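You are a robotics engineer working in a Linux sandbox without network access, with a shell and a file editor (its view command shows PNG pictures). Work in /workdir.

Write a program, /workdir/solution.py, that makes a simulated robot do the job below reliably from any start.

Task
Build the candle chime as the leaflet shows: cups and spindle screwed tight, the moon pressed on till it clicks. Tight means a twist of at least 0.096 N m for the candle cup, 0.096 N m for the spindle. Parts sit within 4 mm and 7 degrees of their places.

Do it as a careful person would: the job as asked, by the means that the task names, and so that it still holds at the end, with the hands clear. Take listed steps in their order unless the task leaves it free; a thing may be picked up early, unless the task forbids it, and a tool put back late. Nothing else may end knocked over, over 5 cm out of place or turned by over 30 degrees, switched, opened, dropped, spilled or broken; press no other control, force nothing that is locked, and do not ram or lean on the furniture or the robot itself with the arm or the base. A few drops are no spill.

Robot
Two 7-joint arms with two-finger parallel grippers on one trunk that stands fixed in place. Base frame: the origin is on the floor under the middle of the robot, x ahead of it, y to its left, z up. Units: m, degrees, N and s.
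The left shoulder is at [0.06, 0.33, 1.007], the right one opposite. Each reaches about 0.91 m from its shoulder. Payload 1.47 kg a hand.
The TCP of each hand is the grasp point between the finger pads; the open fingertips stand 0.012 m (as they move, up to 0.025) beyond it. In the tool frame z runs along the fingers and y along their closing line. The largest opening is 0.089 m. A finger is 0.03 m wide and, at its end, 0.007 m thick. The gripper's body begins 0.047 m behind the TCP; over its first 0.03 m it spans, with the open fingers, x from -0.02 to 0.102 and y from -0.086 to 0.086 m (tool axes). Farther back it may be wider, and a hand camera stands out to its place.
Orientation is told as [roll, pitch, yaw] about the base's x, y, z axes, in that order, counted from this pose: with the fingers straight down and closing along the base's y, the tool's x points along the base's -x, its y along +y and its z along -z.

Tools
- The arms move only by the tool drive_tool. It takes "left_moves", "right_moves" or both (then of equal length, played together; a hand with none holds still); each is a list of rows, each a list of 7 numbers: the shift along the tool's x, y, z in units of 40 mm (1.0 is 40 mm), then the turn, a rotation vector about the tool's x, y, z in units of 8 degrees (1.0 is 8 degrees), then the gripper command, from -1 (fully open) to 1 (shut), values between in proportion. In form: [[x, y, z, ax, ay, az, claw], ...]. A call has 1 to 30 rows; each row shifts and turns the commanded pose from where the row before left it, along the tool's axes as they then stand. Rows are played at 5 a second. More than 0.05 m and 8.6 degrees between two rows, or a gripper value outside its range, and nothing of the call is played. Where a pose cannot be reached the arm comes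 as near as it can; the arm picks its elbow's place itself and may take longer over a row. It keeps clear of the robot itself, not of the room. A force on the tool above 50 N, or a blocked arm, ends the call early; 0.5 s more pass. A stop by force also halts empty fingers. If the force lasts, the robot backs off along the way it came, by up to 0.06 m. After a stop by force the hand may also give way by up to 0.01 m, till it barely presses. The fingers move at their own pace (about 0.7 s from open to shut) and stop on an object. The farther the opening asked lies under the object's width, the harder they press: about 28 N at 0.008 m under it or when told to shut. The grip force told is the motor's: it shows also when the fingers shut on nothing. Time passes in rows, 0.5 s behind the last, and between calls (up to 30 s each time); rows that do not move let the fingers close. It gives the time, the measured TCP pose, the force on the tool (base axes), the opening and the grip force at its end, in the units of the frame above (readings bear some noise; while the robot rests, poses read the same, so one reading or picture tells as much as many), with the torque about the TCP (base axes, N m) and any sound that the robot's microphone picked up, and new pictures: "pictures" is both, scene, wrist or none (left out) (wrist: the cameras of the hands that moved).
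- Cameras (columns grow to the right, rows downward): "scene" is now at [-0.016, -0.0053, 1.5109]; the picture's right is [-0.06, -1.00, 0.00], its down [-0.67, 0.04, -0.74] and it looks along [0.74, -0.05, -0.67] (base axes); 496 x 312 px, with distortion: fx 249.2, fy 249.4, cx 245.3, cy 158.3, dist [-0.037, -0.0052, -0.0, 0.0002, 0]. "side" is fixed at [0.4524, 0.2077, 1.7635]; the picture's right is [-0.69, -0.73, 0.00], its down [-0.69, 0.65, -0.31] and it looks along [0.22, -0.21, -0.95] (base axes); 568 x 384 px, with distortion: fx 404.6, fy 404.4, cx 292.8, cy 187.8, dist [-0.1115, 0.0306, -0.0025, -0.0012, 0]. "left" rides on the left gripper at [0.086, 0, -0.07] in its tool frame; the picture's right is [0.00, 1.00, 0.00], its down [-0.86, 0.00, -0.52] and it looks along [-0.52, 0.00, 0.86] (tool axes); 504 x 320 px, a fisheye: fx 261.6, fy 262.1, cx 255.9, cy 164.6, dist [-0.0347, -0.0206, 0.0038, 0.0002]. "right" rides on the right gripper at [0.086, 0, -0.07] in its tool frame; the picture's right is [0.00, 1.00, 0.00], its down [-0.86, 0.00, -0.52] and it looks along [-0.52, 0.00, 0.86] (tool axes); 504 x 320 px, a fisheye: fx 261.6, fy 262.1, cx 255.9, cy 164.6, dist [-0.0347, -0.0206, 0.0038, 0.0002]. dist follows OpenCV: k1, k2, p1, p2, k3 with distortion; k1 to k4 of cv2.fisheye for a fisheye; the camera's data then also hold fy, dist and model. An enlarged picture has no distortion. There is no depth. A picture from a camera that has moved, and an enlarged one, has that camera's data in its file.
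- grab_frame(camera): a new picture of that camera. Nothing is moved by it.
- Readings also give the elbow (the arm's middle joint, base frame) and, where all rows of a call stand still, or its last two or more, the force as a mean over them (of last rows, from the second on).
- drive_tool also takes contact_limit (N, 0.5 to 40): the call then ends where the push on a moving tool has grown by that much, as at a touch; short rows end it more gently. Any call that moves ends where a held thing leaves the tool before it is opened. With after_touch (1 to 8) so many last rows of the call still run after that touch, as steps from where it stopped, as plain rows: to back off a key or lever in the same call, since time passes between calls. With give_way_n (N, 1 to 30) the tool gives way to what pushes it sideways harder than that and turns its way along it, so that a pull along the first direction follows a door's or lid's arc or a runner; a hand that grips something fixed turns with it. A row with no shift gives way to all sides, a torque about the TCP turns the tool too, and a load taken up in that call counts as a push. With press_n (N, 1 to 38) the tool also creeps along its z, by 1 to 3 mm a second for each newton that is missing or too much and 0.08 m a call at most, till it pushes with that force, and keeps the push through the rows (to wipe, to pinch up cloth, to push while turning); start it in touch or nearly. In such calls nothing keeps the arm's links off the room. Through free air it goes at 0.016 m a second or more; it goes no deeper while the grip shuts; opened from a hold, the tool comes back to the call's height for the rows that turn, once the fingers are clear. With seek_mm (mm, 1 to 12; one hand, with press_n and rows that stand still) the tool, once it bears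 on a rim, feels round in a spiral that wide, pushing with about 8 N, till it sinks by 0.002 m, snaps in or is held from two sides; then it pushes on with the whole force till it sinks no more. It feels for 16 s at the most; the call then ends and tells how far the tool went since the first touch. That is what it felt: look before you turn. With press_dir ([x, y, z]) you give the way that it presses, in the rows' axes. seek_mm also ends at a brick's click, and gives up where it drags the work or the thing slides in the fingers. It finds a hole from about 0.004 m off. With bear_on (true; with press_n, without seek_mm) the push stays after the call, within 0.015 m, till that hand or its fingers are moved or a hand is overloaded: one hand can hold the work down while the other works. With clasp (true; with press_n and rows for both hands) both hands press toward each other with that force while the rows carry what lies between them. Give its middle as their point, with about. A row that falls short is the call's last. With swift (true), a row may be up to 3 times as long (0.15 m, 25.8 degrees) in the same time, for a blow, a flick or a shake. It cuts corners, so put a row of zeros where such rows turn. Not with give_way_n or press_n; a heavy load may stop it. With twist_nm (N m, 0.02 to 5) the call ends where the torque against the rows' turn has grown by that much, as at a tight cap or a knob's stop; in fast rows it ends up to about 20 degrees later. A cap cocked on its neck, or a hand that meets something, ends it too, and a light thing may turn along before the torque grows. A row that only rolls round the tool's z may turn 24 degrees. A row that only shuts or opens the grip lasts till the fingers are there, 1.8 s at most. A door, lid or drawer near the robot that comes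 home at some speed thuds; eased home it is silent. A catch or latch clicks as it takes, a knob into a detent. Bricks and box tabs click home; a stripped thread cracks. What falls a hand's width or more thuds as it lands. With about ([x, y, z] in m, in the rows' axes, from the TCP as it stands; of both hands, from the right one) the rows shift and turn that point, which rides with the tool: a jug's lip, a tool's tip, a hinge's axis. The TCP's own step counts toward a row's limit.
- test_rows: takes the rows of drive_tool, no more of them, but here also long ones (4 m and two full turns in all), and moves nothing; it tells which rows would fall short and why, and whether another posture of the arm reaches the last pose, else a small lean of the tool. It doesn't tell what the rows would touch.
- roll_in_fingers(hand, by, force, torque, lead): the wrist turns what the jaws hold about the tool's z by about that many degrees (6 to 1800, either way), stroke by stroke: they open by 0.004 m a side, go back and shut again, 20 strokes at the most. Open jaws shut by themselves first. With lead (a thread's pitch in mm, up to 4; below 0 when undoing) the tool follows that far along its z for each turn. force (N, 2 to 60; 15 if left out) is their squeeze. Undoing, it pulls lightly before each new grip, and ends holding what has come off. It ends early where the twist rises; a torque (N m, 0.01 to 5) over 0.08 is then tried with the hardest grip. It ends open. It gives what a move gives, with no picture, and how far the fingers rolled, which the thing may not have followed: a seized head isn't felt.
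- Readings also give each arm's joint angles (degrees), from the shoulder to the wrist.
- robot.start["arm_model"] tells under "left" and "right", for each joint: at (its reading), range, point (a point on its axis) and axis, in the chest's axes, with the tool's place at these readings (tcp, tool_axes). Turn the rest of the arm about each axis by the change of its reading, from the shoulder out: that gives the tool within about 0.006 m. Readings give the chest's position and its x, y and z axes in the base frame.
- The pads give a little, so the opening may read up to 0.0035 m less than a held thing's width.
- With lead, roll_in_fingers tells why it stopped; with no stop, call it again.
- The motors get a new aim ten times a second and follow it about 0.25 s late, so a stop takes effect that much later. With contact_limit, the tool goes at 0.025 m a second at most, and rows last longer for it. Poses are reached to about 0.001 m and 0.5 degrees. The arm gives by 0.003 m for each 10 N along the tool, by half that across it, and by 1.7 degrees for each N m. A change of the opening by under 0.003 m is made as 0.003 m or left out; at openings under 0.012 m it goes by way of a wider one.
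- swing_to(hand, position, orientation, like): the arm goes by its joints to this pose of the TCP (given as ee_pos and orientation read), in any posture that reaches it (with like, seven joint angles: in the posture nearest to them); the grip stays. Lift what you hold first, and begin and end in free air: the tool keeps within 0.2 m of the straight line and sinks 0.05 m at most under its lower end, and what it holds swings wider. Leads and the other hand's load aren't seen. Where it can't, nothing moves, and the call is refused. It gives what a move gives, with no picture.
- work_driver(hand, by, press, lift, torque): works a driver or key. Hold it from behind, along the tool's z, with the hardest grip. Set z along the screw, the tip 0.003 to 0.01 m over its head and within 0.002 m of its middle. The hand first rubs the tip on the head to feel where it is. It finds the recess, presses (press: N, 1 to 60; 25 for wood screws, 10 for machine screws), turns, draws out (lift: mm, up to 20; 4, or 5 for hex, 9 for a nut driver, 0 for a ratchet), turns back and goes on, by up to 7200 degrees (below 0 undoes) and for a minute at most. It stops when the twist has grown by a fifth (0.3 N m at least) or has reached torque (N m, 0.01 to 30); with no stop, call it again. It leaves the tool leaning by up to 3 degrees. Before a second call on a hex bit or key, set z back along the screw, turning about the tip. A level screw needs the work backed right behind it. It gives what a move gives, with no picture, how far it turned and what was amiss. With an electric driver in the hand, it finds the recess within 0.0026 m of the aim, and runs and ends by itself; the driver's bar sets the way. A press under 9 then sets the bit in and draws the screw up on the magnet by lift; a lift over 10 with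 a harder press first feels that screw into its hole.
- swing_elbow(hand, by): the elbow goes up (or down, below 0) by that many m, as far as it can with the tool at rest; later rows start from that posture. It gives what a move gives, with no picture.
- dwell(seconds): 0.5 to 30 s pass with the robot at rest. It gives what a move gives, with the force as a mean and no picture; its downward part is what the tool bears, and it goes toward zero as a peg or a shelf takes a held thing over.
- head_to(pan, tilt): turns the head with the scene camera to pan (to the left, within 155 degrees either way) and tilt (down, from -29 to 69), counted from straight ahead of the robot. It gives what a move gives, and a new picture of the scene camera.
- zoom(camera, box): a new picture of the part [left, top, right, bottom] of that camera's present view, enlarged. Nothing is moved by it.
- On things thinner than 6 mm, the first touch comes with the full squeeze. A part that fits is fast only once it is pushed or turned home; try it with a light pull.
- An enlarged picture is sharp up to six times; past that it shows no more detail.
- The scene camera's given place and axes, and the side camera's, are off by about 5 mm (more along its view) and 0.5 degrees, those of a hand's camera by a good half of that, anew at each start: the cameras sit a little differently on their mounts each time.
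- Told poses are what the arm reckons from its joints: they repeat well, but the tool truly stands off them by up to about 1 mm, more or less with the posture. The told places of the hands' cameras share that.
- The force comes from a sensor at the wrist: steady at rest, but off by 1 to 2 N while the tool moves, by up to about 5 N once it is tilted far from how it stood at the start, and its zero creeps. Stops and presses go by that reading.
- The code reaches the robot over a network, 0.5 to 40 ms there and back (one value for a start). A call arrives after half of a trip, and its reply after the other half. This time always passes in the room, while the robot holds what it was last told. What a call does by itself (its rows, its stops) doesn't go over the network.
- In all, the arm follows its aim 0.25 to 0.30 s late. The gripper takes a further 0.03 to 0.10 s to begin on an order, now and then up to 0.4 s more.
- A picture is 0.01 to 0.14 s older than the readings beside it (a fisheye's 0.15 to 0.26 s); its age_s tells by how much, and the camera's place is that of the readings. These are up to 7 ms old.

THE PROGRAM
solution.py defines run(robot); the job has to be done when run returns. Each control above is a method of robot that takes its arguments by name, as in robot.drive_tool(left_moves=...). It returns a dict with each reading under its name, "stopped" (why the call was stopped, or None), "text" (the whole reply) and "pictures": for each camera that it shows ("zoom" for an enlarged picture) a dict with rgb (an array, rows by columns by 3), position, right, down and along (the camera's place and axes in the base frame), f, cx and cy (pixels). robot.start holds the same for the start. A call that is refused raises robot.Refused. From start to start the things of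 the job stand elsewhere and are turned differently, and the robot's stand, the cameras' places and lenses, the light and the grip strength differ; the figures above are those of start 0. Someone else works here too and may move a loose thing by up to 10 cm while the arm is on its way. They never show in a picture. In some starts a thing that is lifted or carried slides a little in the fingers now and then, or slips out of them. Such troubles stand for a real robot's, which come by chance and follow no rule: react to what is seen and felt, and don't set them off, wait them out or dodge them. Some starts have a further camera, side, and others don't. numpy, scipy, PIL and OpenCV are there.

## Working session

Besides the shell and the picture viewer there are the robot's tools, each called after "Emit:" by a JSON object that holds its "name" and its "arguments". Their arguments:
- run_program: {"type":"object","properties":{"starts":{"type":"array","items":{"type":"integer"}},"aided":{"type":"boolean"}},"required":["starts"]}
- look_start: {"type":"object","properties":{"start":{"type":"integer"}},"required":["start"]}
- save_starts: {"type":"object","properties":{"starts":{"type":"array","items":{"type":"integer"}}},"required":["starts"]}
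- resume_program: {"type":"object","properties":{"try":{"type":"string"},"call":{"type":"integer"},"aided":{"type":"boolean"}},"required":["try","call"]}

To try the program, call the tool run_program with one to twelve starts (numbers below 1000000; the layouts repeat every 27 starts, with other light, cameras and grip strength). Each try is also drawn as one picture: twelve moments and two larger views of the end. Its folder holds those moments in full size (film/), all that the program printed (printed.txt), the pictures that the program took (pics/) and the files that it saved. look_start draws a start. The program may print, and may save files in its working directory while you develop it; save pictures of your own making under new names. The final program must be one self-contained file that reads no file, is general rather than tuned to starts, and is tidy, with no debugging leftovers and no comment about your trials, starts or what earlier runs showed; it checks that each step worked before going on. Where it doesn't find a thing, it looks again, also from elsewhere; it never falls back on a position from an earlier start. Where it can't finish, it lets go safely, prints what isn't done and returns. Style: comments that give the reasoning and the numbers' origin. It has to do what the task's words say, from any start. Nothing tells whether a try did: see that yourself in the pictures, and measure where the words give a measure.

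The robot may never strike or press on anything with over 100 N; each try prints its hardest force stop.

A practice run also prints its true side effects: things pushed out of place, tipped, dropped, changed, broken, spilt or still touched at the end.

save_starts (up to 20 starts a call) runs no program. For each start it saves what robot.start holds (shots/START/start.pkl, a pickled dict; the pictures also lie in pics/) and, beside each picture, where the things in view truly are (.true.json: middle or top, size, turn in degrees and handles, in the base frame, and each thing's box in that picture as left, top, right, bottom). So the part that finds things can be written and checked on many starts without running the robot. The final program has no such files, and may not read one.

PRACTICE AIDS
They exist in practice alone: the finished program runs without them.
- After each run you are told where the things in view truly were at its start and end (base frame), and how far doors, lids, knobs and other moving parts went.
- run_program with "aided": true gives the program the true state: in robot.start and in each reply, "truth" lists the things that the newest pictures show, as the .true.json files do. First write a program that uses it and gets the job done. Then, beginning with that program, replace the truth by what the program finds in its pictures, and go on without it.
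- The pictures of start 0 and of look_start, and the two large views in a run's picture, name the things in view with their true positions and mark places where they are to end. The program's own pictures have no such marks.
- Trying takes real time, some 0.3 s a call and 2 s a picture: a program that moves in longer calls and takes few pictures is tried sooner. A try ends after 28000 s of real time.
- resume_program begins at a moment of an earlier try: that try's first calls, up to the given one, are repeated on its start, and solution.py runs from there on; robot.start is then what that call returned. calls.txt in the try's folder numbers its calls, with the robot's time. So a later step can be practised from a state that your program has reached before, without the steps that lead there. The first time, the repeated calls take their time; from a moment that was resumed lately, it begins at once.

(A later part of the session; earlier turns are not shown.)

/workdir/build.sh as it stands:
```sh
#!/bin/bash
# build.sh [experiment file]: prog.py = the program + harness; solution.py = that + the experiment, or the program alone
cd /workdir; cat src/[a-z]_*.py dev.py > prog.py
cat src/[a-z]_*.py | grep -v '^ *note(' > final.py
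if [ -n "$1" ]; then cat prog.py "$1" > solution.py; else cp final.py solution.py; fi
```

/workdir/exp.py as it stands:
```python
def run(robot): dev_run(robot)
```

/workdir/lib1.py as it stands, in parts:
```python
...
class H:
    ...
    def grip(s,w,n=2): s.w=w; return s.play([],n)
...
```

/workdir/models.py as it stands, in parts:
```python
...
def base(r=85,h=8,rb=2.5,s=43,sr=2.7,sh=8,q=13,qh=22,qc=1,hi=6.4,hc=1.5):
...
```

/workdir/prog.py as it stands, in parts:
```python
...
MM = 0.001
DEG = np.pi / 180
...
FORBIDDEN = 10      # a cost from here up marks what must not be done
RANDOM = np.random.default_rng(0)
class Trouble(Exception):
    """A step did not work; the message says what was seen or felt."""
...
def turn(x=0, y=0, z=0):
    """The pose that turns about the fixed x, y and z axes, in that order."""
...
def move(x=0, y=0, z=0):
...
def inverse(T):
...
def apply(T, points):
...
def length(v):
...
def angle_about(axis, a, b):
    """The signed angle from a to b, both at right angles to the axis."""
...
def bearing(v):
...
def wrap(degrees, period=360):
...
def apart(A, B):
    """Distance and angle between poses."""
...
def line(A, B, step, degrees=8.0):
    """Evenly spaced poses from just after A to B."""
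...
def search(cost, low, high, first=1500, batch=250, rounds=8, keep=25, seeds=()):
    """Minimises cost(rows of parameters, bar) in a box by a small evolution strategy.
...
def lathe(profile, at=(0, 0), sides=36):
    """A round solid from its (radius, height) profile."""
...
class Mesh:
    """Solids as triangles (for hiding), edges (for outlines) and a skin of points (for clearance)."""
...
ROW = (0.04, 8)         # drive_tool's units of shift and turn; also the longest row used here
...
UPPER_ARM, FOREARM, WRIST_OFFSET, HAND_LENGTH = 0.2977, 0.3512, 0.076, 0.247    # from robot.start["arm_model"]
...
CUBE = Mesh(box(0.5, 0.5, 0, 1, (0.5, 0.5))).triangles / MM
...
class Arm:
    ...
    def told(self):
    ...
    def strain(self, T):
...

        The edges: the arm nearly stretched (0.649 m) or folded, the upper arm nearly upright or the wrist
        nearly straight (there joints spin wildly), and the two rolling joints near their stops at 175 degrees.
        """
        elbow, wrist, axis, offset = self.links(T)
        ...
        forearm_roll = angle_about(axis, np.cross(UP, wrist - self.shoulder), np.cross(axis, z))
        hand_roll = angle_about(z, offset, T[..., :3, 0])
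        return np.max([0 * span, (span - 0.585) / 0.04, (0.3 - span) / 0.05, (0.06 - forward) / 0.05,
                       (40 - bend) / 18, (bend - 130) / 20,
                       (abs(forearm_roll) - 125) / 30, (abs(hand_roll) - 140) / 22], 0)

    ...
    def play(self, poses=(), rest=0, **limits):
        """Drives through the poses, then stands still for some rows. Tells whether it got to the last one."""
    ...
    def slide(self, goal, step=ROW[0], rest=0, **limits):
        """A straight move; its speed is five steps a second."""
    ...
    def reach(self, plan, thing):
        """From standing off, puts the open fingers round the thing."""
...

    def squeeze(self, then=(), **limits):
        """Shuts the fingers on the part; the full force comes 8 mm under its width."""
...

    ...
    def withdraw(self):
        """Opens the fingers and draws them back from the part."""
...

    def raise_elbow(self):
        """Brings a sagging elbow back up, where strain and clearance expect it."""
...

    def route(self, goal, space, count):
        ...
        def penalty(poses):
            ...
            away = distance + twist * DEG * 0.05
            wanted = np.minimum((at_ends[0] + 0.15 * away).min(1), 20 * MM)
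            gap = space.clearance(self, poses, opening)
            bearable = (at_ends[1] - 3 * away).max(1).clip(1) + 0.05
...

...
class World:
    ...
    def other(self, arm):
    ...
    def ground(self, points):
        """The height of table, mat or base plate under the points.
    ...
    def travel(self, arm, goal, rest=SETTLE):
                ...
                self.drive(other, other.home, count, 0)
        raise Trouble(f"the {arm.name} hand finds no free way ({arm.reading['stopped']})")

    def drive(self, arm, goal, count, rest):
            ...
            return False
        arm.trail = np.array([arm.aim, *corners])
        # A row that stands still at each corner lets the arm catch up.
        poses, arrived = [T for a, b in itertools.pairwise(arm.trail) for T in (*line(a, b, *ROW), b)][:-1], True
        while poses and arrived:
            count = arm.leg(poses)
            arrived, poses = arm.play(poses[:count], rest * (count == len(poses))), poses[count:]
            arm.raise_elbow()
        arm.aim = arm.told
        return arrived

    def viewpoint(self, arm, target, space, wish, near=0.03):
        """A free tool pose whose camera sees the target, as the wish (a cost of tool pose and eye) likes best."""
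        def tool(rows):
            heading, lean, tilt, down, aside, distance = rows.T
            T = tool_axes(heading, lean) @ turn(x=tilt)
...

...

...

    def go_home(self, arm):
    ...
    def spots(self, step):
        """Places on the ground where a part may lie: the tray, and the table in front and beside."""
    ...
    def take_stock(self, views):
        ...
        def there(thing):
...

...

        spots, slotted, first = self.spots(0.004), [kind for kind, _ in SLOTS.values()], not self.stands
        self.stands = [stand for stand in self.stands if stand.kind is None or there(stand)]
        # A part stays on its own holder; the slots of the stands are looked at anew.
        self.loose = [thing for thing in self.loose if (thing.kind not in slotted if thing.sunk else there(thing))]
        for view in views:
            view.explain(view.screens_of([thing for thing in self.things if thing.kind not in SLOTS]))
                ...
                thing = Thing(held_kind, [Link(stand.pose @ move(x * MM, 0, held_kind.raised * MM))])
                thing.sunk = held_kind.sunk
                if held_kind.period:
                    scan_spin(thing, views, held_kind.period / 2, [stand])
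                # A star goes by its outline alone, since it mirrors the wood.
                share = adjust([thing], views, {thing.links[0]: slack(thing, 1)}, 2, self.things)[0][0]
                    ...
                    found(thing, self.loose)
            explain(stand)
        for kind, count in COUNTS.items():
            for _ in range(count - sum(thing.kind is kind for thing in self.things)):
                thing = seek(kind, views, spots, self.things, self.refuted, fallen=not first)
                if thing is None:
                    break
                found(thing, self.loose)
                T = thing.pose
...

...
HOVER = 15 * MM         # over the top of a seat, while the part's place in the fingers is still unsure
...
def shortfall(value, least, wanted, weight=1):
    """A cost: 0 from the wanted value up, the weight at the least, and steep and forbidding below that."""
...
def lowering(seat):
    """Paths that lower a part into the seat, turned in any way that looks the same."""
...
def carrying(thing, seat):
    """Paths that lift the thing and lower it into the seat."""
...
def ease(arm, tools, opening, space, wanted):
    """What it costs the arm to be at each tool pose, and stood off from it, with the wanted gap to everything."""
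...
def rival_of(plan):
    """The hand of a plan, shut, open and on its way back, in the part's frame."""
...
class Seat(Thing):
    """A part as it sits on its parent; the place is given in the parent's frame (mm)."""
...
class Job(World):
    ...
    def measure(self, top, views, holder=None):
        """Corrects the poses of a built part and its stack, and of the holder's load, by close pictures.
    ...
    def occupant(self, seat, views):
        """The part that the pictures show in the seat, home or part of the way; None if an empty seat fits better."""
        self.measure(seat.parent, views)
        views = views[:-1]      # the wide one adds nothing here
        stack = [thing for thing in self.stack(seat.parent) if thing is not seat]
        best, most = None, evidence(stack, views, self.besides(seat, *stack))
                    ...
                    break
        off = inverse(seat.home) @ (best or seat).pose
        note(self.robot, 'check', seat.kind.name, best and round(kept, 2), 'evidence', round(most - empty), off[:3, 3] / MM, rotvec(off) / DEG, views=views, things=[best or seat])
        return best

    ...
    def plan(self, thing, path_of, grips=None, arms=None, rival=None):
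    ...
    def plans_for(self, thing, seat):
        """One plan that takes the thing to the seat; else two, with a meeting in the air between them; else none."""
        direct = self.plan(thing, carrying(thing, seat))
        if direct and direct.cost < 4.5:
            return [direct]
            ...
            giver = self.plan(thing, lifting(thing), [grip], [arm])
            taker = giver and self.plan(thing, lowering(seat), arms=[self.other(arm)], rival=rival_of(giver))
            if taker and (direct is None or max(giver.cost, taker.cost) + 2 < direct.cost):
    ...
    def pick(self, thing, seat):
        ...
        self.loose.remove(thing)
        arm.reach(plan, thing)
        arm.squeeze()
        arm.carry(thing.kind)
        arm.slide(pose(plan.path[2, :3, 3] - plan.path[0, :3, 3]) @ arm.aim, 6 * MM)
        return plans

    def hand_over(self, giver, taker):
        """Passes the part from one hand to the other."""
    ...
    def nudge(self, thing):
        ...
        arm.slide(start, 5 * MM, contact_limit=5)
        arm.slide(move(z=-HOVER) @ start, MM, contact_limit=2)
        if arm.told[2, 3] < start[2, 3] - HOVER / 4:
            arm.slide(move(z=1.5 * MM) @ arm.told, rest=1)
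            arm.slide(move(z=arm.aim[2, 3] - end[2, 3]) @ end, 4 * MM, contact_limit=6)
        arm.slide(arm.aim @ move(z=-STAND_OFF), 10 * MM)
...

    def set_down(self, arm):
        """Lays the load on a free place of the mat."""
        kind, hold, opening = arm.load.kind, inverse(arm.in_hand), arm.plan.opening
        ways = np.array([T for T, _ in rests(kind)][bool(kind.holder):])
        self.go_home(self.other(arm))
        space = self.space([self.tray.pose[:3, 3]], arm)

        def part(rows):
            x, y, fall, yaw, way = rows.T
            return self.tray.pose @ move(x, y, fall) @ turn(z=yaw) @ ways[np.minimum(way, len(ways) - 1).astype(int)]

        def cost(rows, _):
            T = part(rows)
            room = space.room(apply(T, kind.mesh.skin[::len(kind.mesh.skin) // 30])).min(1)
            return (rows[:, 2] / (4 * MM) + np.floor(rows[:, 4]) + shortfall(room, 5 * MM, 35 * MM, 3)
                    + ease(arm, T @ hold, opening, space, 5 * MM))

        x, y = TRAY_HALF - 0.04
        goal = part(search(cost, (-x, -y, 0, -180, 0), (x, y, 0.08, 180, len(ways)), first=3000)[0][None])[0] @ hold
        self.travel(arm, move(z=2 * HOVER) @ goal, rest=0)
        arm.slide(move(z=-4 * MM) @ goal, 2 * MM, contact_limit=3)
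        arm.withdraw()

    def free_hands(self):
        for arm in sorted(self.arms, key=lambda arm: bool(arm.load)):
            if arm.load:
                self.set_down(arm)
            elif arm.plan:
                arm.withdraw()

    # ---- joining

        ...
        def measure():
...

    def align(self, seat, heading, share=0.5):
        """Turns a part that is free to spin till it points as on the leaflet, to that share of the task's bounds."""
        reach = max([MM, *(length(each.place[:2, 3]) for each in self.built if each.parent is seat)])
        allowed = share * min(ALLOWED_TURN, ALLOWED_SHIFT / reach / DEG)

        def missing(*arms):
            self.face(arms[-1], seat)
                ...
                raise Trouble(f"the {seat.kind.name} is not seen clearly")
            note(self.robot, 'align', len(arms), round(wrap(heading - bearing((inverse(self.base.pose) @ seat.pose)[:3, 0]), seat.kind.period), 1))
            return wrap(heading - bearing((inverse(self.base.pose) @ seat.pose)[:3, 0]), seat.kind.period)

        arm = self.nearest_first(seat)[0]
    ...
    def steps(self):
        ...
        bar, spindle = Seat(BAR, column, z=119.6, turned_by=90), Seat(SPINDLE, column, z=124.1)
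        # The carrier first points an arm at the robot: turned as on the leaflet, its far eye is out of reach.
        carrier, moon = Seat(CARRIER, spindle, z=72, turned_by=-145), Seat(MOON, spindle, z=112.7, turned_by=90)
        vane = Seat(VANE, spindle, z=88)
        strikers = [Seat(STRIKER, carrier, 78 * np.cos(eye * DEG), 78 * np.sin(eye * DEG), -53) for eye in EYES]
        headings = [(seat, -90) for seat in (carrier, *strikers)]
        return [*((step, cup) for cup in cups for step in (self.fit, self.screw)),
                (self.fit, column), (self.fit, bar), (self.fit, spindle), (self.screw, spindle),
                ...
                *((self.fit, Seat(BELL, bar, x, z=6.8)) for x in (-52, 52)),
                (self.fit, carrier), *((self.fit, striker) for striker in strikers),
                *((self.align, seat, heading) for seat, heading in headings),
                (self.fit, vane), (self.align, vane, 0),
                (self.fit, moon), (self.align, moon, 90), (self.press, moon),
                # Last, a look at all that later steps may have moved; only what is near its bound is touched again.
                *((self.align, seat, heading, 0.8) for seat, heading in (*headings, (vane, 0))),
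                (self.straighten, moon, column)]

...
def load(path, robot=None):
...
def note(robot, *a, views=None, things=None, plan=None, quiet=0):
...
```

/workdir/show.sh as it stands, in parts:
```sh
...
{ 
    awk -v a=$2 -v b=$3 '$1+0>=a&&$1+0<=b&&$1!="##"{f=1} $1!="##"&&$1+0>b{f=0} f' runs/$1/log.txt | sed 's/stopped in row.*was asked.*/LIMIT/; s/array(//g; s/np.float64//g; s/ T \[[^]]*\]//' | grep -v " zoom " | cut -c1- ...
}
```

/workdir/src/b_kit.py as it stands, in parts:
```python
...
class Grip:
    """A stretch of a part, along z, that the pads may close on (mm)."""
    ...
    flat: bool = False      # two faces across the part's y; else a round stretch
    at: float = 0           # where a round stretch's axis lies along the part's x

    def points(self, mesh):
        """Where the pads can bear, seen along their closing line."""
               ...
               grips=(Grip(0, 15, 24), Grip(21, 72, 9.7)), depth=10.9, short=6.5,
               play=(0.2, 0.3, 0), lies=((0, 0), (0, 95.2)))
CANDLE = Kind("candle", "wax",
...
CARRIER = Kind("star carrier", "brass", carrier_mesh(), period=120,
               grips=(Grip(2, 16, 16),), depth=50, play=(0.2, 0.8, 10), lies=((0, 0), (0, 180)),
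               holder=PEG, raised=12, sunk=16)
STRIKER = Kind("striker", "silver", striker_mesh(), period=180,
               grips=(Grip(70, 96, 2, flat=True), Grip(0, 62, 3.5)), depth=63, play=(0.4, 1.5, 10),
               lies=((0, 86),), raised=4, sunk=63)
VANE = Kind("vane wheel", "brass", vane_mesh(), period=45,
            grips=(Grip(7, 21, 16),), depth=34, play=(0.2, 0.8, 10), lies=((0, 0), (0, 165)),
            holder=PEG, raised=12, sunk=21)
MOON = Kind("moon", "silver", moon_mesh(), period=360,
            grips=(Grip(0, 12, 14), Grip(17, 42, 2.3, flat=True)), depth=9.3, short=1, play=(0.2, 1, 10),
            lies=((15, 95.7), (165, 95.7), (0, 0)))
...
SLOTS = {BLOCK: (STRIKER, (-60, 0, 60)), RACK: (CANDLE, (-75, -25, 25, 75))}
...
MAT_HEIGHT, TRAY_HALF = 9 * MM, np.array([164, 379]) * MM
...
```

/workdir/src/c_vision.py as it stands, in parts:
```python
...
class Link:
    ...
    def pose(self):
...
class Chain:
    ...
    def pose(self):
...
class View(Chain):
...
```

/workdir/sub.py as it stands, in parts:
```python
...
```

```bash
cd /workdir; cat > ed7.py <<'EOF'
from sub import *
# 3, 6: kit
sub(b, """    at: float = 0           # where a round stretch's axis lies along the part's x
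""", """    at: float = 0           # where a round stretch's axis lies along the part's x
    seats: bool = True      # not so if the stretch has to pass through the seat
""",
"Grip(0, 62, 3.5)), depth=63, play=(0.4, 1.5, 10),\n               lies=", "Grip(0, 62, 3.5, seats=False)), depth=63,\n               play=(0.4, 1.5, 10), lies=",
"""play=(0.2, 0.3, 0), lies=((0, 0), (0, 95.2)))""", """play=(0.2, 0.3, 0), lies=((0, 0), (0, 95.2)), holder=Mesh(lathe([(2.2, 0), (2.2, 10), (0, 10)])))""")
# 5: trunk
sub(d, '''        nearly straight (there joints spin wildly), and the two rolling joints near their stops at 175 degrees.
''', '''        nearly straight (there joints spin wildly), the two rolling joints near their stops at 175 degrees,
        and the wrist so near the trunk that the arm dodges it.
''', """        hand_roll = angle_about(z, offset, T[..., :3, 0])
""", """        hand_roll = angle_about(z, offset, T[..., :3, 0])
        ahead = wrist[..., 0] + WRIST_OFFSET * np.minimum(offset[..., 0], 0)
""", """(abs(hand_roll) - 140) / 22], 0)""", """(abs(hand_roll) - 140) / 22, (0.25 - ahead) / 0.07], 0)""")
# 4: route
sub(d, """            wanted = np.minimum((at_ends[0] + 0.15 * away).min(1), 20 * MM)
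""", """            left = np.maximum(at_ends[0], at_ends[0] * np.exp(-away / 0.04))    # an overlap has to fade quickly
            wanted = np.minimum((left + 0.15 * away).min(1), 20 * MM)
""")
# 7: touch down
sub(d, '''    def squeeze(self, then=(), **limits):''', '''    def touch_down(self, most, gap):
        """Feels for the ground, so far down at most, and stands over it by the gap."""
        self.slide(move(z=-most) @ self.aim, MM, contact_limit=2)
        self.slide(move(z=gap) @ self.told, rest=1)

    def squeeze(self, then=(), **limits):''')
sub(g, """        arm.slide(move(z=-HOVER) @ start, MM, contact_limit=2)
        if arm.told[2, 3] < start[2, 3] - HOVER / 4:
            arm.slide(move(z=1.5 * MM) @ arm.told, rest=1)
""", """        arm.touch_down(HOVER, 1.5 * MM)
        if arm.told[2, 3] < start[2, 3] - HOVER / 5:
""", """        arm.reach(plan, thing)
        arm.squeeze()
""", """        arm.reach(plan, thing)
        gripped = apply(thing.pose, plan.centre[None])
        if gripped[0, 2] - self.ground(gripped)[0] < 8 * MM and plan.grip.width < 6:
            # A thin shaft lies so low that the planned gap to the ground would let it slip out under the fingertips.
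            arm.touch_down(6 * MM, 0.8 * MM)
        arm.squeeze()
""")
between(e, "        arm.trail = np.array([arm.aim, *corners])\n", "    def viewpoint(", '''        arm.trail = np.array([arm.aim, *corners])
        # A row that stands still at each corner lets the arm catch up.
        poses, done = np.array([T for a, b in itertools.pairwise(arm.trail) for T in (a, *line(a, b, *ROW))]), 1
        while done < len(poses):
            leg = poses[done:done + arm.leg(poses[done:])]
            done += len(leg)
            if not arm.play(leg, rest * (done == len(poses))):
                arm.back_out(poses[:done])
                return False
            arm.raise_elbow()
        arm.aim = arm.told
        return True

''')
sub(d, '''    def raise_elbow(self):''', '''    def back_out(self, way):
        """Goes a few poses back along a way that it could not follow. If something stopped it, that needs a look."""
        stopped = self.reading["stopped"]
        distance, twist = apart(way, self.told)
        for T in way[np.argmin(distance / ROW[0] + twist / ROW[1])::-1][1:4]:
            self.slide(T, ROW[0] / 2)
        self.raise_elbow()
        if stopped:
            raise Trouble(f"the {self.name} hand has met something on its way ({stopped})")

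    def raise_elbow(self):''')
sub(e, """no free way ({arm.reading['stopped']})")""", """no free way")""", """f"the {arm.name} hand finds no free way")""", """f"the {arm.name} hand finds no free way")""")
# 1: take_stock
sub(e, """        spots, slotted, first = self.spots(0.004), [kind for kind, _ in SLOTS.values()], not self.stands
        self.stands = [stand for stand in self.stands if stand.kind is None or there(stand)]
        # A part stays on its own holder; the slots of the stands are looked at anew.
        self.loose = [thing for thing in self.loose if (thing.kind not in slotted if thing.sunk else there(thing))]
""", """        spots, first = self.spots(0.004), not self.stands
        moved = [stand for stand in self.stands if stand.kind and not there(stand)]
        self.stands = [stand for stand in self.stands if stand not in moved]
        # What stands in a holder or a slot stays there, and goes where that goes.
        gone = [SLOTS[stand.kind][0] for stand in moved]
        self.loose = [thing for thing in self.loose if (thing.kind not in gone if thing.sunk else there(thing))]
""", """                thing.sunk = held_kind.sunk
""", """                thing.sunk = held_kind.sunk
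                if any(length(other.middle - thing.middle) < 0.01 for other in self.loose):
                    continue
""", """            explain(stand)
        for kind, count""", """            explain(stand)
        if not first:
            # Behind the tray stands the leaflet, whose drawings would pass for fallen parts.
            behind = self.tray.pose @ pose((TRAY_HALF[0] + 0.03, -0.6, 0), np.diag((0.5, 1.2, MM)))
            for view in views:
                view.explain(apply(behind, CUBE))
        for kind, count""")
# 2: occupant
sub(g, """        self.measure(seat.parent, views)
        views = views[:-1]      # the wide one adds nothing here
""", """        # From afar, the occupant may have been taken for a loose part.
        doubles = [thing for thing in self.loose
                   if thing.kind is seat.kind and length(thing.middle - seat.middle) < (seat.kind.depth + 10) * MM]
        self.loose = [thing for thing in self.loose if thing not in doubles]
        self.measure(seat.parent, views)
        views = views[:-1]      # the wide one adds nothing here
""", """        off = inverse(seat.home) @ (best or seat).pose
        note(self.robot, 'check'""", """        self.loose += [] if best else doubles
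        note(None, off := inverse(seat.home) @ (best or seat).pose, quiet=1)
        note(self.robot, 'check'""")
# 3: plans
sub(g, """        direct = self.plan(thing, carrying(thing, seat))
""", """        seating = [grip for grip in thing.kind.grips if grip.seats]
        direct = self.plan(thing, carrying(thing, seat), seating)
""", """lowering(seat), arms=[self.other(arm)], rival=rival_of(giver))""", """lowering(seat), seating, [self.other(arm)], rival_of(giver))""")
# 4: set_down
between(g, "    def set_down(self, arm):", "    def free_hands(self):", '''    def set_down(self, arm):
        """Lays the load on a free place of the mat, as nearly in a way that it rests as the hand allows."""
        kind, hold, opening = arm.load.kind, inverse(arm.in_hand), arm.plan.opening
        ways = np.array([T for T, _ in rests(kind)][bool(kind.holder):])
        skin = kind.mesh.skin[::len(kind.mesh.skin) // 200]
        self.go_home(self.other(arm))
        space = self.space([self.tray.pose[:3, 3]], arm)

        def part(rows):
            x, y, fall, roll, pitch, yaw, spun, way = rows.T
            spun = spun - wrap(spun, kind.period) if kind.period else spun
            T = turn(roll, pitch, yaw) @ ways[np.minimum(way, len(ways) - 1).astype(int)] @ turn(z=spun)
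            return self.tray.pose @ move(x, y, fall - apply(T, skin)[..., 2].min(1)) @ T

        def cost(rows, _):
            T, awry = part(rows), rows[:, 2] / 0.02 + np.sqrt(length(rows[:, 3:5]) / 15) + np.floor(rows[:, 7]) / 2
            room = space.room(apply(T, skin[::7])).min(1)
            return awry + shortfall(room, 5 * MM, 35 * MM, 3) + ease(arm, T @ hold, opening, space, 5 * MM)

        x, y = TRAY_HALF - 0.04
        rows, value = search(cost, (-x, -y, 0, -90, -90, -180, -180, 0), (x, y, 0.05, 90, 90, 180, 180, len(ways)),
                             seeds=RANDOM.uniform(-1, 1, (1500, 8)) * (x, y, 0, 0, 0, 180, 180, 0), rounds=14)
        note(self.robot, 'set_down', round(value, 1), rows)
        if value >= FORBIDDEN:
            raise Trouble(f"there is no place to lay down the {kind.name}")
        goal = part(rows[None])[0] @ hold
        self.travel(arm, move(z=2 * HOVER) @ goal, rest=0)
        arm.slide(move(z=-4 * MM) @ goal, 2 * MM, contact_limit=3)
        arm.withdraw()

''')
# 8: align
sub(g, '''    def align(self, seat, heading, share=0.5):
        """Turns a part that is free to spin till it points as on the leaflet, to that share of the task's bounds."""
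''', '''    def align(self, seat, heading, share=0.5, on=None):
        """Turns a part that spins freely to a heading on the base or on a part, to that share of the task's bounds."""
''', """ALLOWED_SHIFT / reach / DEG)
""", """ALLOWED_SHIFT / reach / DEG)
        period = 360 if seat.kind is CARRIER else seat.kind.period      # its arms differ by how their strikers point
""", """            note(self.robot, 'align', len(arms), round(wrap(heading - bearing((inverse(self.base.pose) @ seat.pose)[:3, 0]), seat.kind.period), 1))
            return wrap(heading - bearing((inverse(self.base.pose) @ seat.pose)[:3, 0]), seat.kind.period)
""", """            note(self.robot, 'align', len(arms), round(wrap(heading - bearing((inverse((on or self.base).pose) @ seat.pose)[:3, 0]), period), 1))
            return wrap(heading - bearing((inverse((on or self.base).pose) @ seat.pose)[:3, 0]), period)
""", """        # The carrier first points an arm at the robot: turned as on the leaflet, its far eye is out of reach.
        carrier, moon = Seat(CARRIER, spindle, z=72, turned_by=-145), Seat(MOON, spindle, z=112.7, turned_by=90)
        vane = Seat(VANE, spindle, z=88)
""", """        # Till its strikers hang right, the carrier points an arm at the robot: as on the leaflet, one is out of reach.
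        at_first = -145
        carrier, vane = Seat(CARRIER, spindle, z=72, turned_by=at_first), Seat(VANE, spindle, z=88)
        moon = Seat(MOON, spindle, z=112.7, turned_by=90)
""", """        headings = [(seat, -90) for seat in (carrier, *strikers)]
""", "", """                (self.fit, carrier), *((self.fit, striker) for striker in strikers),
                *((self.align, seat, heading) for seat, heading in headings),
""", """                (self.fit, carrier), (self.align, carrier, at_first, 2), *((self.fit, seat) for seat in strikers),
                *((self.align, seat, 0, 0.5, carrier) for seat in strikers), (self.align, carrier, -90),
""", """                *((self.align, seat, heading, 0.8) for seat, heading in (*headings, (vane, 0))),
                (self.straighten, moon, column)]""", """                *((self.align, seat, -90, 0.8) for seat in (carrier, *strikers, carrier)), (self.align, vane, 0, 0.8),
                (self.straighten, moon, column)]""")
EOF
python3 ed7.py && ./build.sh exp.py && awk 'length>120 && !/^ *note\(/ {print FILENAME": "FNR}' src/*.py; cat u1.py; cat u3.py
```

```text
import sys
from prog import *
import prog
job, views, things = load('runs/031_start38/m1457.pk')
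prog.JOB = job
arm = job.arms[0]; other = job.arms[1]
other.aim = other.home
class Stop(Exception): pass
def travel(self, a, goal, rest=0):
    sp = job.space([arm.aim[:3,3], goal[:3,3]], arm)
    print('goal', goal[:3,3].round(3), goal[:3,2].round(2), 'clear', sp.clearance(arm, goal[None], arm.width)*1e3, sp.clearance(arm, goal[None], arm.width, laden=False)*1e3, 'strain', arm.strain(goal[None]))
    c = arm.route(goal, sp, 60)
    if c is not None:
        P = np.array([T for a, b in itertools.pairwise([arm.aim,*c]) for T in line(a,b,0.005,2)])
        print('  corners', c[:,:3,3].round(3).tolist(), 'least', sp.clearance(arm,P,arm.width).min()*1e3)
    else: print('  none')
    raise Stop
Job.travel = travel; Job.go_home = lambda s,a: None
_s = prog.search
def srch(*a, **k):
    r = _s(*a, **k); print('search', r[0].round(3), round(r[1],1)); return r
prog.search = srch
for i in range(8):
    try: job.set_down(arm)
    except Stop: pass
from sv import *
import time
prog.DEBUG_SEEK=True
run,n,name=sys.argv[1],int(sys.argv[2]),sys.argv[3]
job,views=rebuild(run,n); kind=getattr(prog,name)
for cam in (job.head,*(a.camera for a in job.arms)): cam.palette['wax']=cam.palette['brass']-(-0.1,1.11)
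ck=sorted(glob.glob(f'runs/{run}/m*.pk')); f=[p for p in ck if int(p[-7:-3])<n][-1]
held=load(f)[2][0]
job.loose=[t for t in job.loose if t.kind is not kind or kind in (CANDLE,STRIKER)]
t=time.time(); job.follow_tray(views); job.take_stock(views); print('time',time.time()-t)
print([(t.kind.name,(t.middle/MM).round(),t.pose[:3,2].round(2),t.sunk) for t in job.loose if t.kind is kind])
sheet(f'o_{run[-2:]}.png',[draw(v,[t for t in job.loose if t.kind is kind],job.things) for v in views[3:]],4)
```

```bash
cd /workdir; python3 - <<'EOF'
from sub import *
sub(g, """            T, awry = part(rows), rows[:, 2] / 0.02 + np.sqrt(length(rows[:, 3:5]) / 15) + np.floor(rows[:, 7]) / 2
""", """            T, awry = part(rows), np.sqrt(rows[:, 2] / (3 * MM) + length(rows[:, 3:5]) / 5) + np.floor(rows[:, 7]) / 2
""")
EOF
./build.sh exp.py; sed -i 's/^prog.JOB = job/prog.JOB = job; job.robot = None/' u1.py; (python3 u1.py 2>&1 | tail -40) & (python3 u3.py 031_start37 532 SPINDLE 2>&1 | tail -22); wait
```

```text
search [  -0.11    0.19    0.01    5.51   -1.36  164.26 -154.47    0.25] 2.4
## set_down 2.4 [  -0.11    0.19    0.01    5.51   -1.36  164.26 -154.47    0.25]
goal [0.57 0.12 0.82] [ 0.06 -0.7  -0.72] clear [16.11] [16.11] strain [0.]
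  corners [[0.668, 0.054, 0.978], [0.575, 0.12, 0.816]] least 6.256841588765383
search [ -0.12   0.23   0.02  -1.29  -3.35  -1.86 180.     0.7 ] 2.7
## set_down 2.7 [ -0.12   0.23   0.02  -1.29  -3.35  -1.86 180.     0.7 ]
goal [0.59 0.22 0.82] [-0.2   0.57 -0.8 ] clear [34.79] [35.85] strain [0.]
  corners [[0.587, 0.219, 0.816]] least 7.367514539510012
search [  -0.07    0.14    0.01    5.54   -2.27  130.16 -170.07    0.73] 2.4
## set_down 2.4 [  -0.07    0.14    0.01    5.54   -2.27  130.16 -170.07    0.73]
goal [0.6  0.08 0.82] [-0.35 -0.6  -0.72] clear [13.44] [13.44] strain [0.]
  corners [[0.618, 0.154, 0.84], [0.603, 0.084, 0.816]] least 5.86699740961194
search [ -0.1    0.09   0.01   5.54  -3.7  150.81 145.92   0.2 ] 2.4
## set_down 2.4 [ -0.1    0.09   0.01   5.53  -3.7  150.81 145.92   0.2 ]
goal [0.59 0.03 0.82] [-0.13 -0.68 -0.72] clear [11.52] [11.52] strain [0.]
  corners [[0.703, 0.055, 1.008], [0.604, 0.104, 0.827], [0.586, 0.028, 0.816]] least 8.410796523094177
search [  -0.07    0.15    0.01    2.31   -3.61  127.42 -149.08    0.07] 2.5
## set_down 2.5 [  -0.07    0.15    0.01    2.31   -3.61  127.41 -149.08    0.07]
goal [0.6  0.09 0.81] [-0.36 -0.54 -0.76] clear [12.65] [12.65] strain [0.]
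  corners [[0.623, 0.111, 1.005], [0.601, 0.092, 0.815]] least 7.15675251558423
search [ -0.08   0.2    0.01 -16.45  -8.76  77.38 129.82   0.88] 2.8
## set_down 2.8 [ -0.08   0.2    0.01 -16.45  -8.76  77.38 129.82   0.88]
goal [0.59 0.18 0.81] [-0.36 -0.04 -0.93] clear [22.62] [22.62] strain [0.]
  corners [[0.587, 0.176, 0.814]] least 6.916992831975222
search [  -0.11    0.12    0.01    3.17   -0.81  151.44 -124.82    0.68] 2.5
## set_down 2.5 [  -0.11    0.12    0.01    3.17   -0.81  151.44 -124.82    0.68]
goal [0.57 0.06 0.82] [-0.08 -0.67 -0.74] clear [31.25] [31.25] strain [0.]
  corners [[0.631, 0.127, 0.888], [0.575, 0.058, 0.816]] least 6.361596751958132
search [  -0.06    0.15    0.02    1.67   -0.39  134.63 -108.65    0.65] 2.5
## set_down 2.5 [  -0.05    0.15    0.02    1.67   -0.39  134.64 -108.65    0.65]
goal [0.62 0.09 0.82] [-0.25 -0.61 -0.75] clear [18.64] [18.64] strain [0.]
  corners [[0.632, 0.129, 0.861], [0.62, 0.093, 0.817]] least 5.417369771748781
## seek spindle matches 0.1 None None
## seek spindle matches 0.1 None None
## seek spindle matches 0.1 None None
## seek spindle tumbled 0.18 [ 617.86 -345.14  799.12] [-0.54 -0.44  0.72]
time 44.22484374046326
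[('spindle', array([ 618., -345.,  799.]), array([-0.54, -0.44,  0.72]), 0)]
```

```bash
cd /workdir; python3 - <<'EOF'
from sub import *
sub(g, "        x, y = TRAY_HALF - 0.04\n", "        x, y = TRAY_HALF - 0.07     # room to roll\n")
EOF
./build.sh exp.py; cp -r src src_v9
```

```text
(no output)
```

Emit:
{"name": "run_program", "arguments": {"starts": [64,65,89,60], "aided": true}}

```text
start 64: the program ran to its end; ended at 2460 s after 1084 calls; force stops 0; side effects: none; picture: runs/032_start64/film.png
truly, at the start (base frame, m): chime candle middle [0.587, 0.29, 0.798], turned -90.0 degrees; chime candle middle [0.637, 0.29, 0.798], turned -90.0 degrees; chime candle middle [0.687, 0.29, 0.798], turned -90.0 degrees; chime candle middle [0.737, 0.29, 0.798], turned -90.0 degrees; chime column middle [0.667, 0.22, 0.819], turned -90.0 degrees; bell bar middle [0.837, -0.04, 0.776], turned -90.0 degrees; dome bell middle [0.551, -0.177, 0.757], turned 52.0 degrees; dome bell middle [0.617, -0.175, 0.757], turned -90.0 degrees; star carrier middle [0.782, -0.255, 0.769], turned -90.0 degrees; star striker middle [0.582, -0.375, 0.8], turned -105.0 degrees; vane wheel middle [0.792, 0.2, 0.771], turned -90.0 degrees; candle cup middle [0.622, 0.228, 0.764], turned 14.0 degrees; candle cup middle [0.511, -0.014, 0.755], turned -85.0 degrees; candle cup middle [0.556, -0.248, 0.764], turned 144.0 degrees; candle cup middle [0.511, -0.364, 0.755], turned 91.0 degrees; spindle middle [0.652, -0.3, 0.81], turned -90.0 degrees
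truly, at the end (base frame, m): chime candle middle [0.735, 0.002, 0.818], turned 87.0 degrees; chime candle middle [0.735, -0.084, 0.818], turned -31.0 degrees; chime candle middle [0.649, 0.002, 0.818], turned -158.0 degrees; chime candle middle [0.649, -0.084, 0.818], turned -134.0 degrees; chime column middle [0.692, -0.041, 0.825], turned 0.0 degrees; bell bar middle [0.692, -0.041, 0.894], turned -91.0 degrees; dome bell middle [0.694, 0.011, 0.893], turned -42.0 degrees; dome bell middle [0.692, -0.092, 0.893], turned 42.0 degrees; star carrier middle [0.711, -0.042, 0.962], turned -90.0 degrees; star striker middle [0.77, -0.042, 0.95], turned -93.0 degrees; star striker middle [0.653, 0.026, 0.95], turned 91.0 degrees; star striker middle [0.654, -0.109, 0.95], turned 88.0 degrees; vane wheel middle [0.692, -0.042, 0.981], turned -44.0 degrees; candle cup middle [0.649, 0.002, 0.773], turned -31.0 degrees; candle cup middle [0.735, 0.002, 0.773], turned 109.0 degrees; candle cup middle [0.735, -0.084, 0.773], turned 44.0 degrees
call 413 trouble: the spindle has left the fingers
call 949 trouble: the moon has left the fingers
call 978 trouble: the fingers shut to 0 mm instead of 14
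built 19 t 2460.1 calls 1084 wall 3416

start 65: the program ran to its end; ended at 2208 s after 1016 calls; force stops 0; side effects: none; picture: runs/032_start65/film.png
truly, at the start (base frame, m): chime candle middle [0.587, 0.29, 0.798], turned -90.0 degrees; chime candle middle [0.637, 0.29, 0.798], turned -90.0 degrees; chime candle middle [0.687, 0.29, 0.798], turned -90.0 degrees; chime candle middle [0.737, 0.29, 0.798], turned -90.0 degrees; chime column middle [0.667, 0.22, 0.819], turned -90.0 degrees; bell bar middle [0.837, -0.04, 0.776], turned -90.0 degrees; dome bell middle [0.745, 0.098, 0.757], turned -173.0 degrees; dome bell middle [0.607, -0.159, 0.757], turned 163.0 degrees; star carrier middle [0.782, -0.255, 0.769], turned -90.0 degrees; star striker middle [0.582, -0.375, 0.8], turned -105.0 degrees; star striker middle [0.702, -0.375, 0.8], turned -65.0 degrees; vane wheel middle [0.792, 0.2, 0.771], turned -90.0 degrees; candle cup middle [0.77, 0.373, 0.755], turned -64.0 degrees; candle cup middle [0.511, 0.196, 0.755], turned 155.0 degrees; candle cup middle [0.514, -0.131, 0.755], turned -131.0 degrees; candle cup middle [0.512, -0.331, 0.755], turned 165.0 degrees
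truly, at the end (base frame, m): chime candle middle [0.733, 0.003, 0.818], turned 108.0 degrees; chime candle middle [0.733, -0.082, 0.818], turned -28.0 degrees; chime candle middle [0.647, 0.003, 0.818], turned -130.0 degrees; chime candle middle [0.648, -0.083, 0.818], turned -130.0 degrees; chime column middle [0.69, -0.04, 0.825], turned 0.0 degrees; bell bar middle [0.69, -0.04, 0.894], turned -90.0 degrees; dome bell middle [0.691, 0.013, 0.893], turned 175.0 degrees; dome bell middle [0.69, -0.092, 0.893], turned 85.0 degrees; star carrier middle [0.68, -0.023, 0.962], turned 32.0 degrees; star striker middle [0.768, -0.038, 0.95], turned -88.0 degrees; star striker middle [0.65, 0.027, 0.95], turned -89.0 degrees; star striker middle [0.653, -0.108, 0.95], turned 92.0 degrees; vane wheel middle [0.691, -0.04, 0.981], turned -134.0 degrees; candle cup middle [0.647, -0.083, 0.773], turned -130.0 degrees; candle cup middle [0.647, 0.003, 0.773], turned 68.0 degrees; candle cup middle [0.733, 0.003, 0.773], turned -110.0 degrees
call 697 trouble: the fingers shut to 26 mm instead of 36
built 19 t 2208.4 calls 1016 wall 2985

start 89: the program ran to its end; ended at 2295 s after 1047 calls; force stops 0; side effects: none; picture: runs/032_start89/film.png
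truly, at the start (base frame, m): chime candle middle [0.587, 0.19, 0.798], turned -90.0 degrees; chime candle middle [0.637, 0.19, 0.798], turned -90.0 degrees; chime candle middle [0.687, 0.19, 0.798], turned -90.0 degrees; chime candle middle [0.737, 0.19, 0.798], turned -90.0 degrees; chime column middle [0.667, 0.12, 0.819], turned -90.0 degrees; bell bar middle [0.837, -0.14, 0.776], turned -90.0 degrees; dome bell middle [0.717, -0.008, 0.757], turned -49.0 degrees; dome bell middle [0.527, -0.366, 0.754], turned -123.0 degrees; star carrier middle [0.782, -0.355, 0.769], turned -90.0 degrees; star striker middle [0.582, -0.475, 0.8], turned -105.0 degrees; star striker middle [0.642, -0.475, 0.8], turned -85.0 degrees; star striker middle [0.702, -0.475, 0.8], turned -65.0 degrees; vane wheel middle [0.792, 0.1, 0.771], turned -90.0 degrees; candle cup middle [0.728, 0.269, 0.755], turned 102.0 degrees; candle cup middle [0.685, 0.05, 0.764], turned 27.0 degrees; candle cup middle [0.681, -0.277, 0.764], turned 179.0 degrees
truly, at the end (base frame, m): chime candle middle [0.734, -0.098, 0.818], turned -117.0 degrees; chime candle middle [0.734, -0.184, 0.818], turned -8.0 degrees; chime candle middle [0.65, -0.097, 0.818], turned -41.0 degrees; chime candle middle [0.649, -0.183, 0.818], turned -36.0 degrees; chime column middle [0.692, -0.141, 0.825], turned 0.0 degrees; bell bar middle [0.692, -0.141, 0.894], turned -92.0 degrees; dome bell middle [0.694, -0.089, 0.893], turned -36.0 degrees; dome bell middle [0.691, -0.193, 0.893], turned 149.0 degrees; star carrier middle [0.682, -0.124, 0.962], turned 29.0 degrees; star striker middle [0.769, -0.142, 0.95], turned -91.0 degrees; star striker middle [0.654, -0.073, 0.95], turned 80.0 degrees; star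 striker middle [0.65, -0.207, 0.95], turned 94.0 degrees; vane wheel middle [0.692, -0.141, 0.981], turned -136.0 degrees; candle cup middle [0.648, -0.183, 0.773], turned 164.0 degrees; candle cup middle [0.735, -0.098, 0.773], turned -35.0 degrees; candle cup middle [0.734, -0.184, 0.773], turned 175.0 degrees
call 193 trouble: the cup is no longer where it was seen
built 19 t 2294.9 calls 1047 wall 3127

start 60: the program ran to its end; ended at 2223 s after 1027 calls; force stops 0; side effects: none; picture: runs/032_start60/film.png
truly, at the start (base frame, m): chime candle middle [0.587, 0.29, 0.798], turned -90.0 degrees; chime candle middle [0.637, 0.29, 0.798], turned -90.0 degrees; chime candle middle [0.687, 0.29, 0.798], turned -90.0 degrees; chime candle middle [0.737, 0.29, 0.798], turned -90.0 degrees; chime column middle [0.667, 0.22, 0.819], turned -90.0 degrees; bell bar middle [0.837, -0.04, 0.776], turned -90.0 degrees; dome bell middle [0.702, 0.097, 0.757], turned 28.0 degrees; dome bell middle [0.51, -0.348, 0.748], turned 38.0 degrees; star carrier middle [0.782, -0.255, 0.769], turned -90.0 degrees; star striker middle [0.582, -0.375, 0.8], turned -105.0 degrees; star striker middle [0.642, -0.375, 0.8], turned -85.0 degrees; star striker middle [0.702, -0.375, 0.8], turned -65.0 degrees; vane wheel middle [0.792, 0.2, 0.771], turned -90.0 degrees; candle cup middle [0.73, 0.337, 0.764], turned 80.0 degrees; candle cup middle [0.609, 0.097, 0.764], turned 176.0 degrees; candle cup middle [0.54, -0.208, 0.764], turned 6.0 degrees
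truly, at the end (base frame, m): chime candle middle [0.733, 0.001, 0.818], turned 104.0 degrees; chime candle middle [0.732, -0.084, 0.818], turned -75.0 degrees; chime candle middle [0.647, 0.003, 0.818], turned -102.0 degrees; chime candle middle [0.646, -0.082, 0.818], turned -124.0 degrees; chime column middle [0.69, -0.04, 0.825], turned -1.0 degrees; bell bar middle [0.69, -0.04, 0.894], turned -93.0 degrees; dome bell middle [0.688, -0.093, 0.893], turned 105.0 degrees; dome bell middle [0.693, 0.011, 0.893], turned -9.0 degrees; star carrier middle [0.681, -0.023, 0.962], turned 28.0 degrees; star striker middle [0.768, -0.043, 0.95], turned 87.0 degrees; star striker middle [0.654, 0.029, 0.95], turned -96.0 degrees; star striker middle [0.648, -0.105, 0.95], turned 87.0 degrees; vane wheel middle [0.69, -0.04, 0.981], turned -46.0 degrees; candle cup middle [0.646, -0.083, 0.773], turned 127.0 degrees; candle cup middle [0.733, 0.002, 0.773], turned 131.0 degrees; candle cup middle [0.732, -0.084, 0.773], turned 65.0 degrees
built 19 t 2222.7 calls 1027 wall 3022
```

```bash
cd /workdir; for s in 89 60 64 65; do echo "== $s"; grep -n "^## align\|^## ======== \(align\|press\|straighten\|fit moon\|fit vane\)\|^## straighten\|TROUBLE" runs/032_start$s/log.txt | sed 's/## ======== //; s/ t [0-9.]* wall [0-9]*//; s/## align//' | cut -d: -f2- | tr '\n' '|'; echo; done
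```

```text
== 89
## TROUBLE the cup is no longer where it was seen|align star carrier| 1 -1.0|align striker| 1 -0.2|align striker| 1 -0.4|align striker| 1 0.2|align star carrier| 1 55.5| 2 55.6| 1 5.3| 2 5.6| 1 2.7| 2 2.2| 1 -0.5|fit vane wheel|align vane wheel| 1 -0.3|fit moon|align moon| 1 -14.5| 2 -14.4| 1 1.7|press moon|align star carrier| 1 -0.3|align striker| 1 -0.0|align striker| 1 2.6|align striker| 1 -4.6|align star carrier| 1 0.5|align vane wheel| 1 -0.0|straighten moon|## straighten [ 1.3   0.63 -0.  ]|
== 60
align star carrier| 1 -1.6|align striker| 1 0.7|align striker| 1 1.2|align striker| 1 -0.3|align star carrier| 1 54.2| 2 54.2| 1 -0.2|fit vane wheel|align vane wheel| 1 0.0|fit moon|align moon| 1 111.0| 2 111.1| 1 14.5| 2 14.9| 1 -0.1|press moon|align star carrier| 1 0.4|align striker| 1 2.2|align striker| 1 5.1|align striker| 1 1.2|align star carrier| 1 0.6|align vane wheel| 1 -0.3|straighten moon|## straighten [ 0.09  1.34 -0.  ]|
== 64
## TROUBLE the spindle has left the fingers|align star carrier| 1 -0.1|align striker| 1 2.8|align striker| 1 -1.6|align striker| 1 1.7|align star carrier| 1 55.5| 2 55.8| 1 -0.0|fit vane wheel|align vane wheel| 1 -0.6|fit moon|## TROUBLE the moon has left the fingers|## TROUBLE the fingers shut to 0 mm instead of 14|align moon| 1 -0.1|press moon|align star carrier| 1 -0.9|align striker| 1 1.6|align striker| 1 -1.2|align striker| 1 1.6|align star carrier| 1 0.0|align vane wheel| 1 -0.8|straighten moon|## straighten [ 0.1   0.56 -0.  ]|
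== 65
## TROUBLE the fingers shut to 26 mm instead of 36|align star carrier| 1 -0.2|align striker| 1 -1.4|align striker| 1 -0.3|align striker| 1 0.1|align star carrier| 1 55.0| 2 55.5| 1 -0.1|fit vane wheel|align vane wheel| 1 -1.9|fit moon|align moon| 1 45.4| 2 45.5| 1 0.9|press moon|align star carrier| 1 -2.1|align striker| 1 -3.4|align striker| 1 -1.7|align striker| 1 -2.5|align star carrier| 1 -1.9|align vane wheel| 1 -1.2|straighten moon|## straighten [ 0.94  0.   -0.  ]|
```

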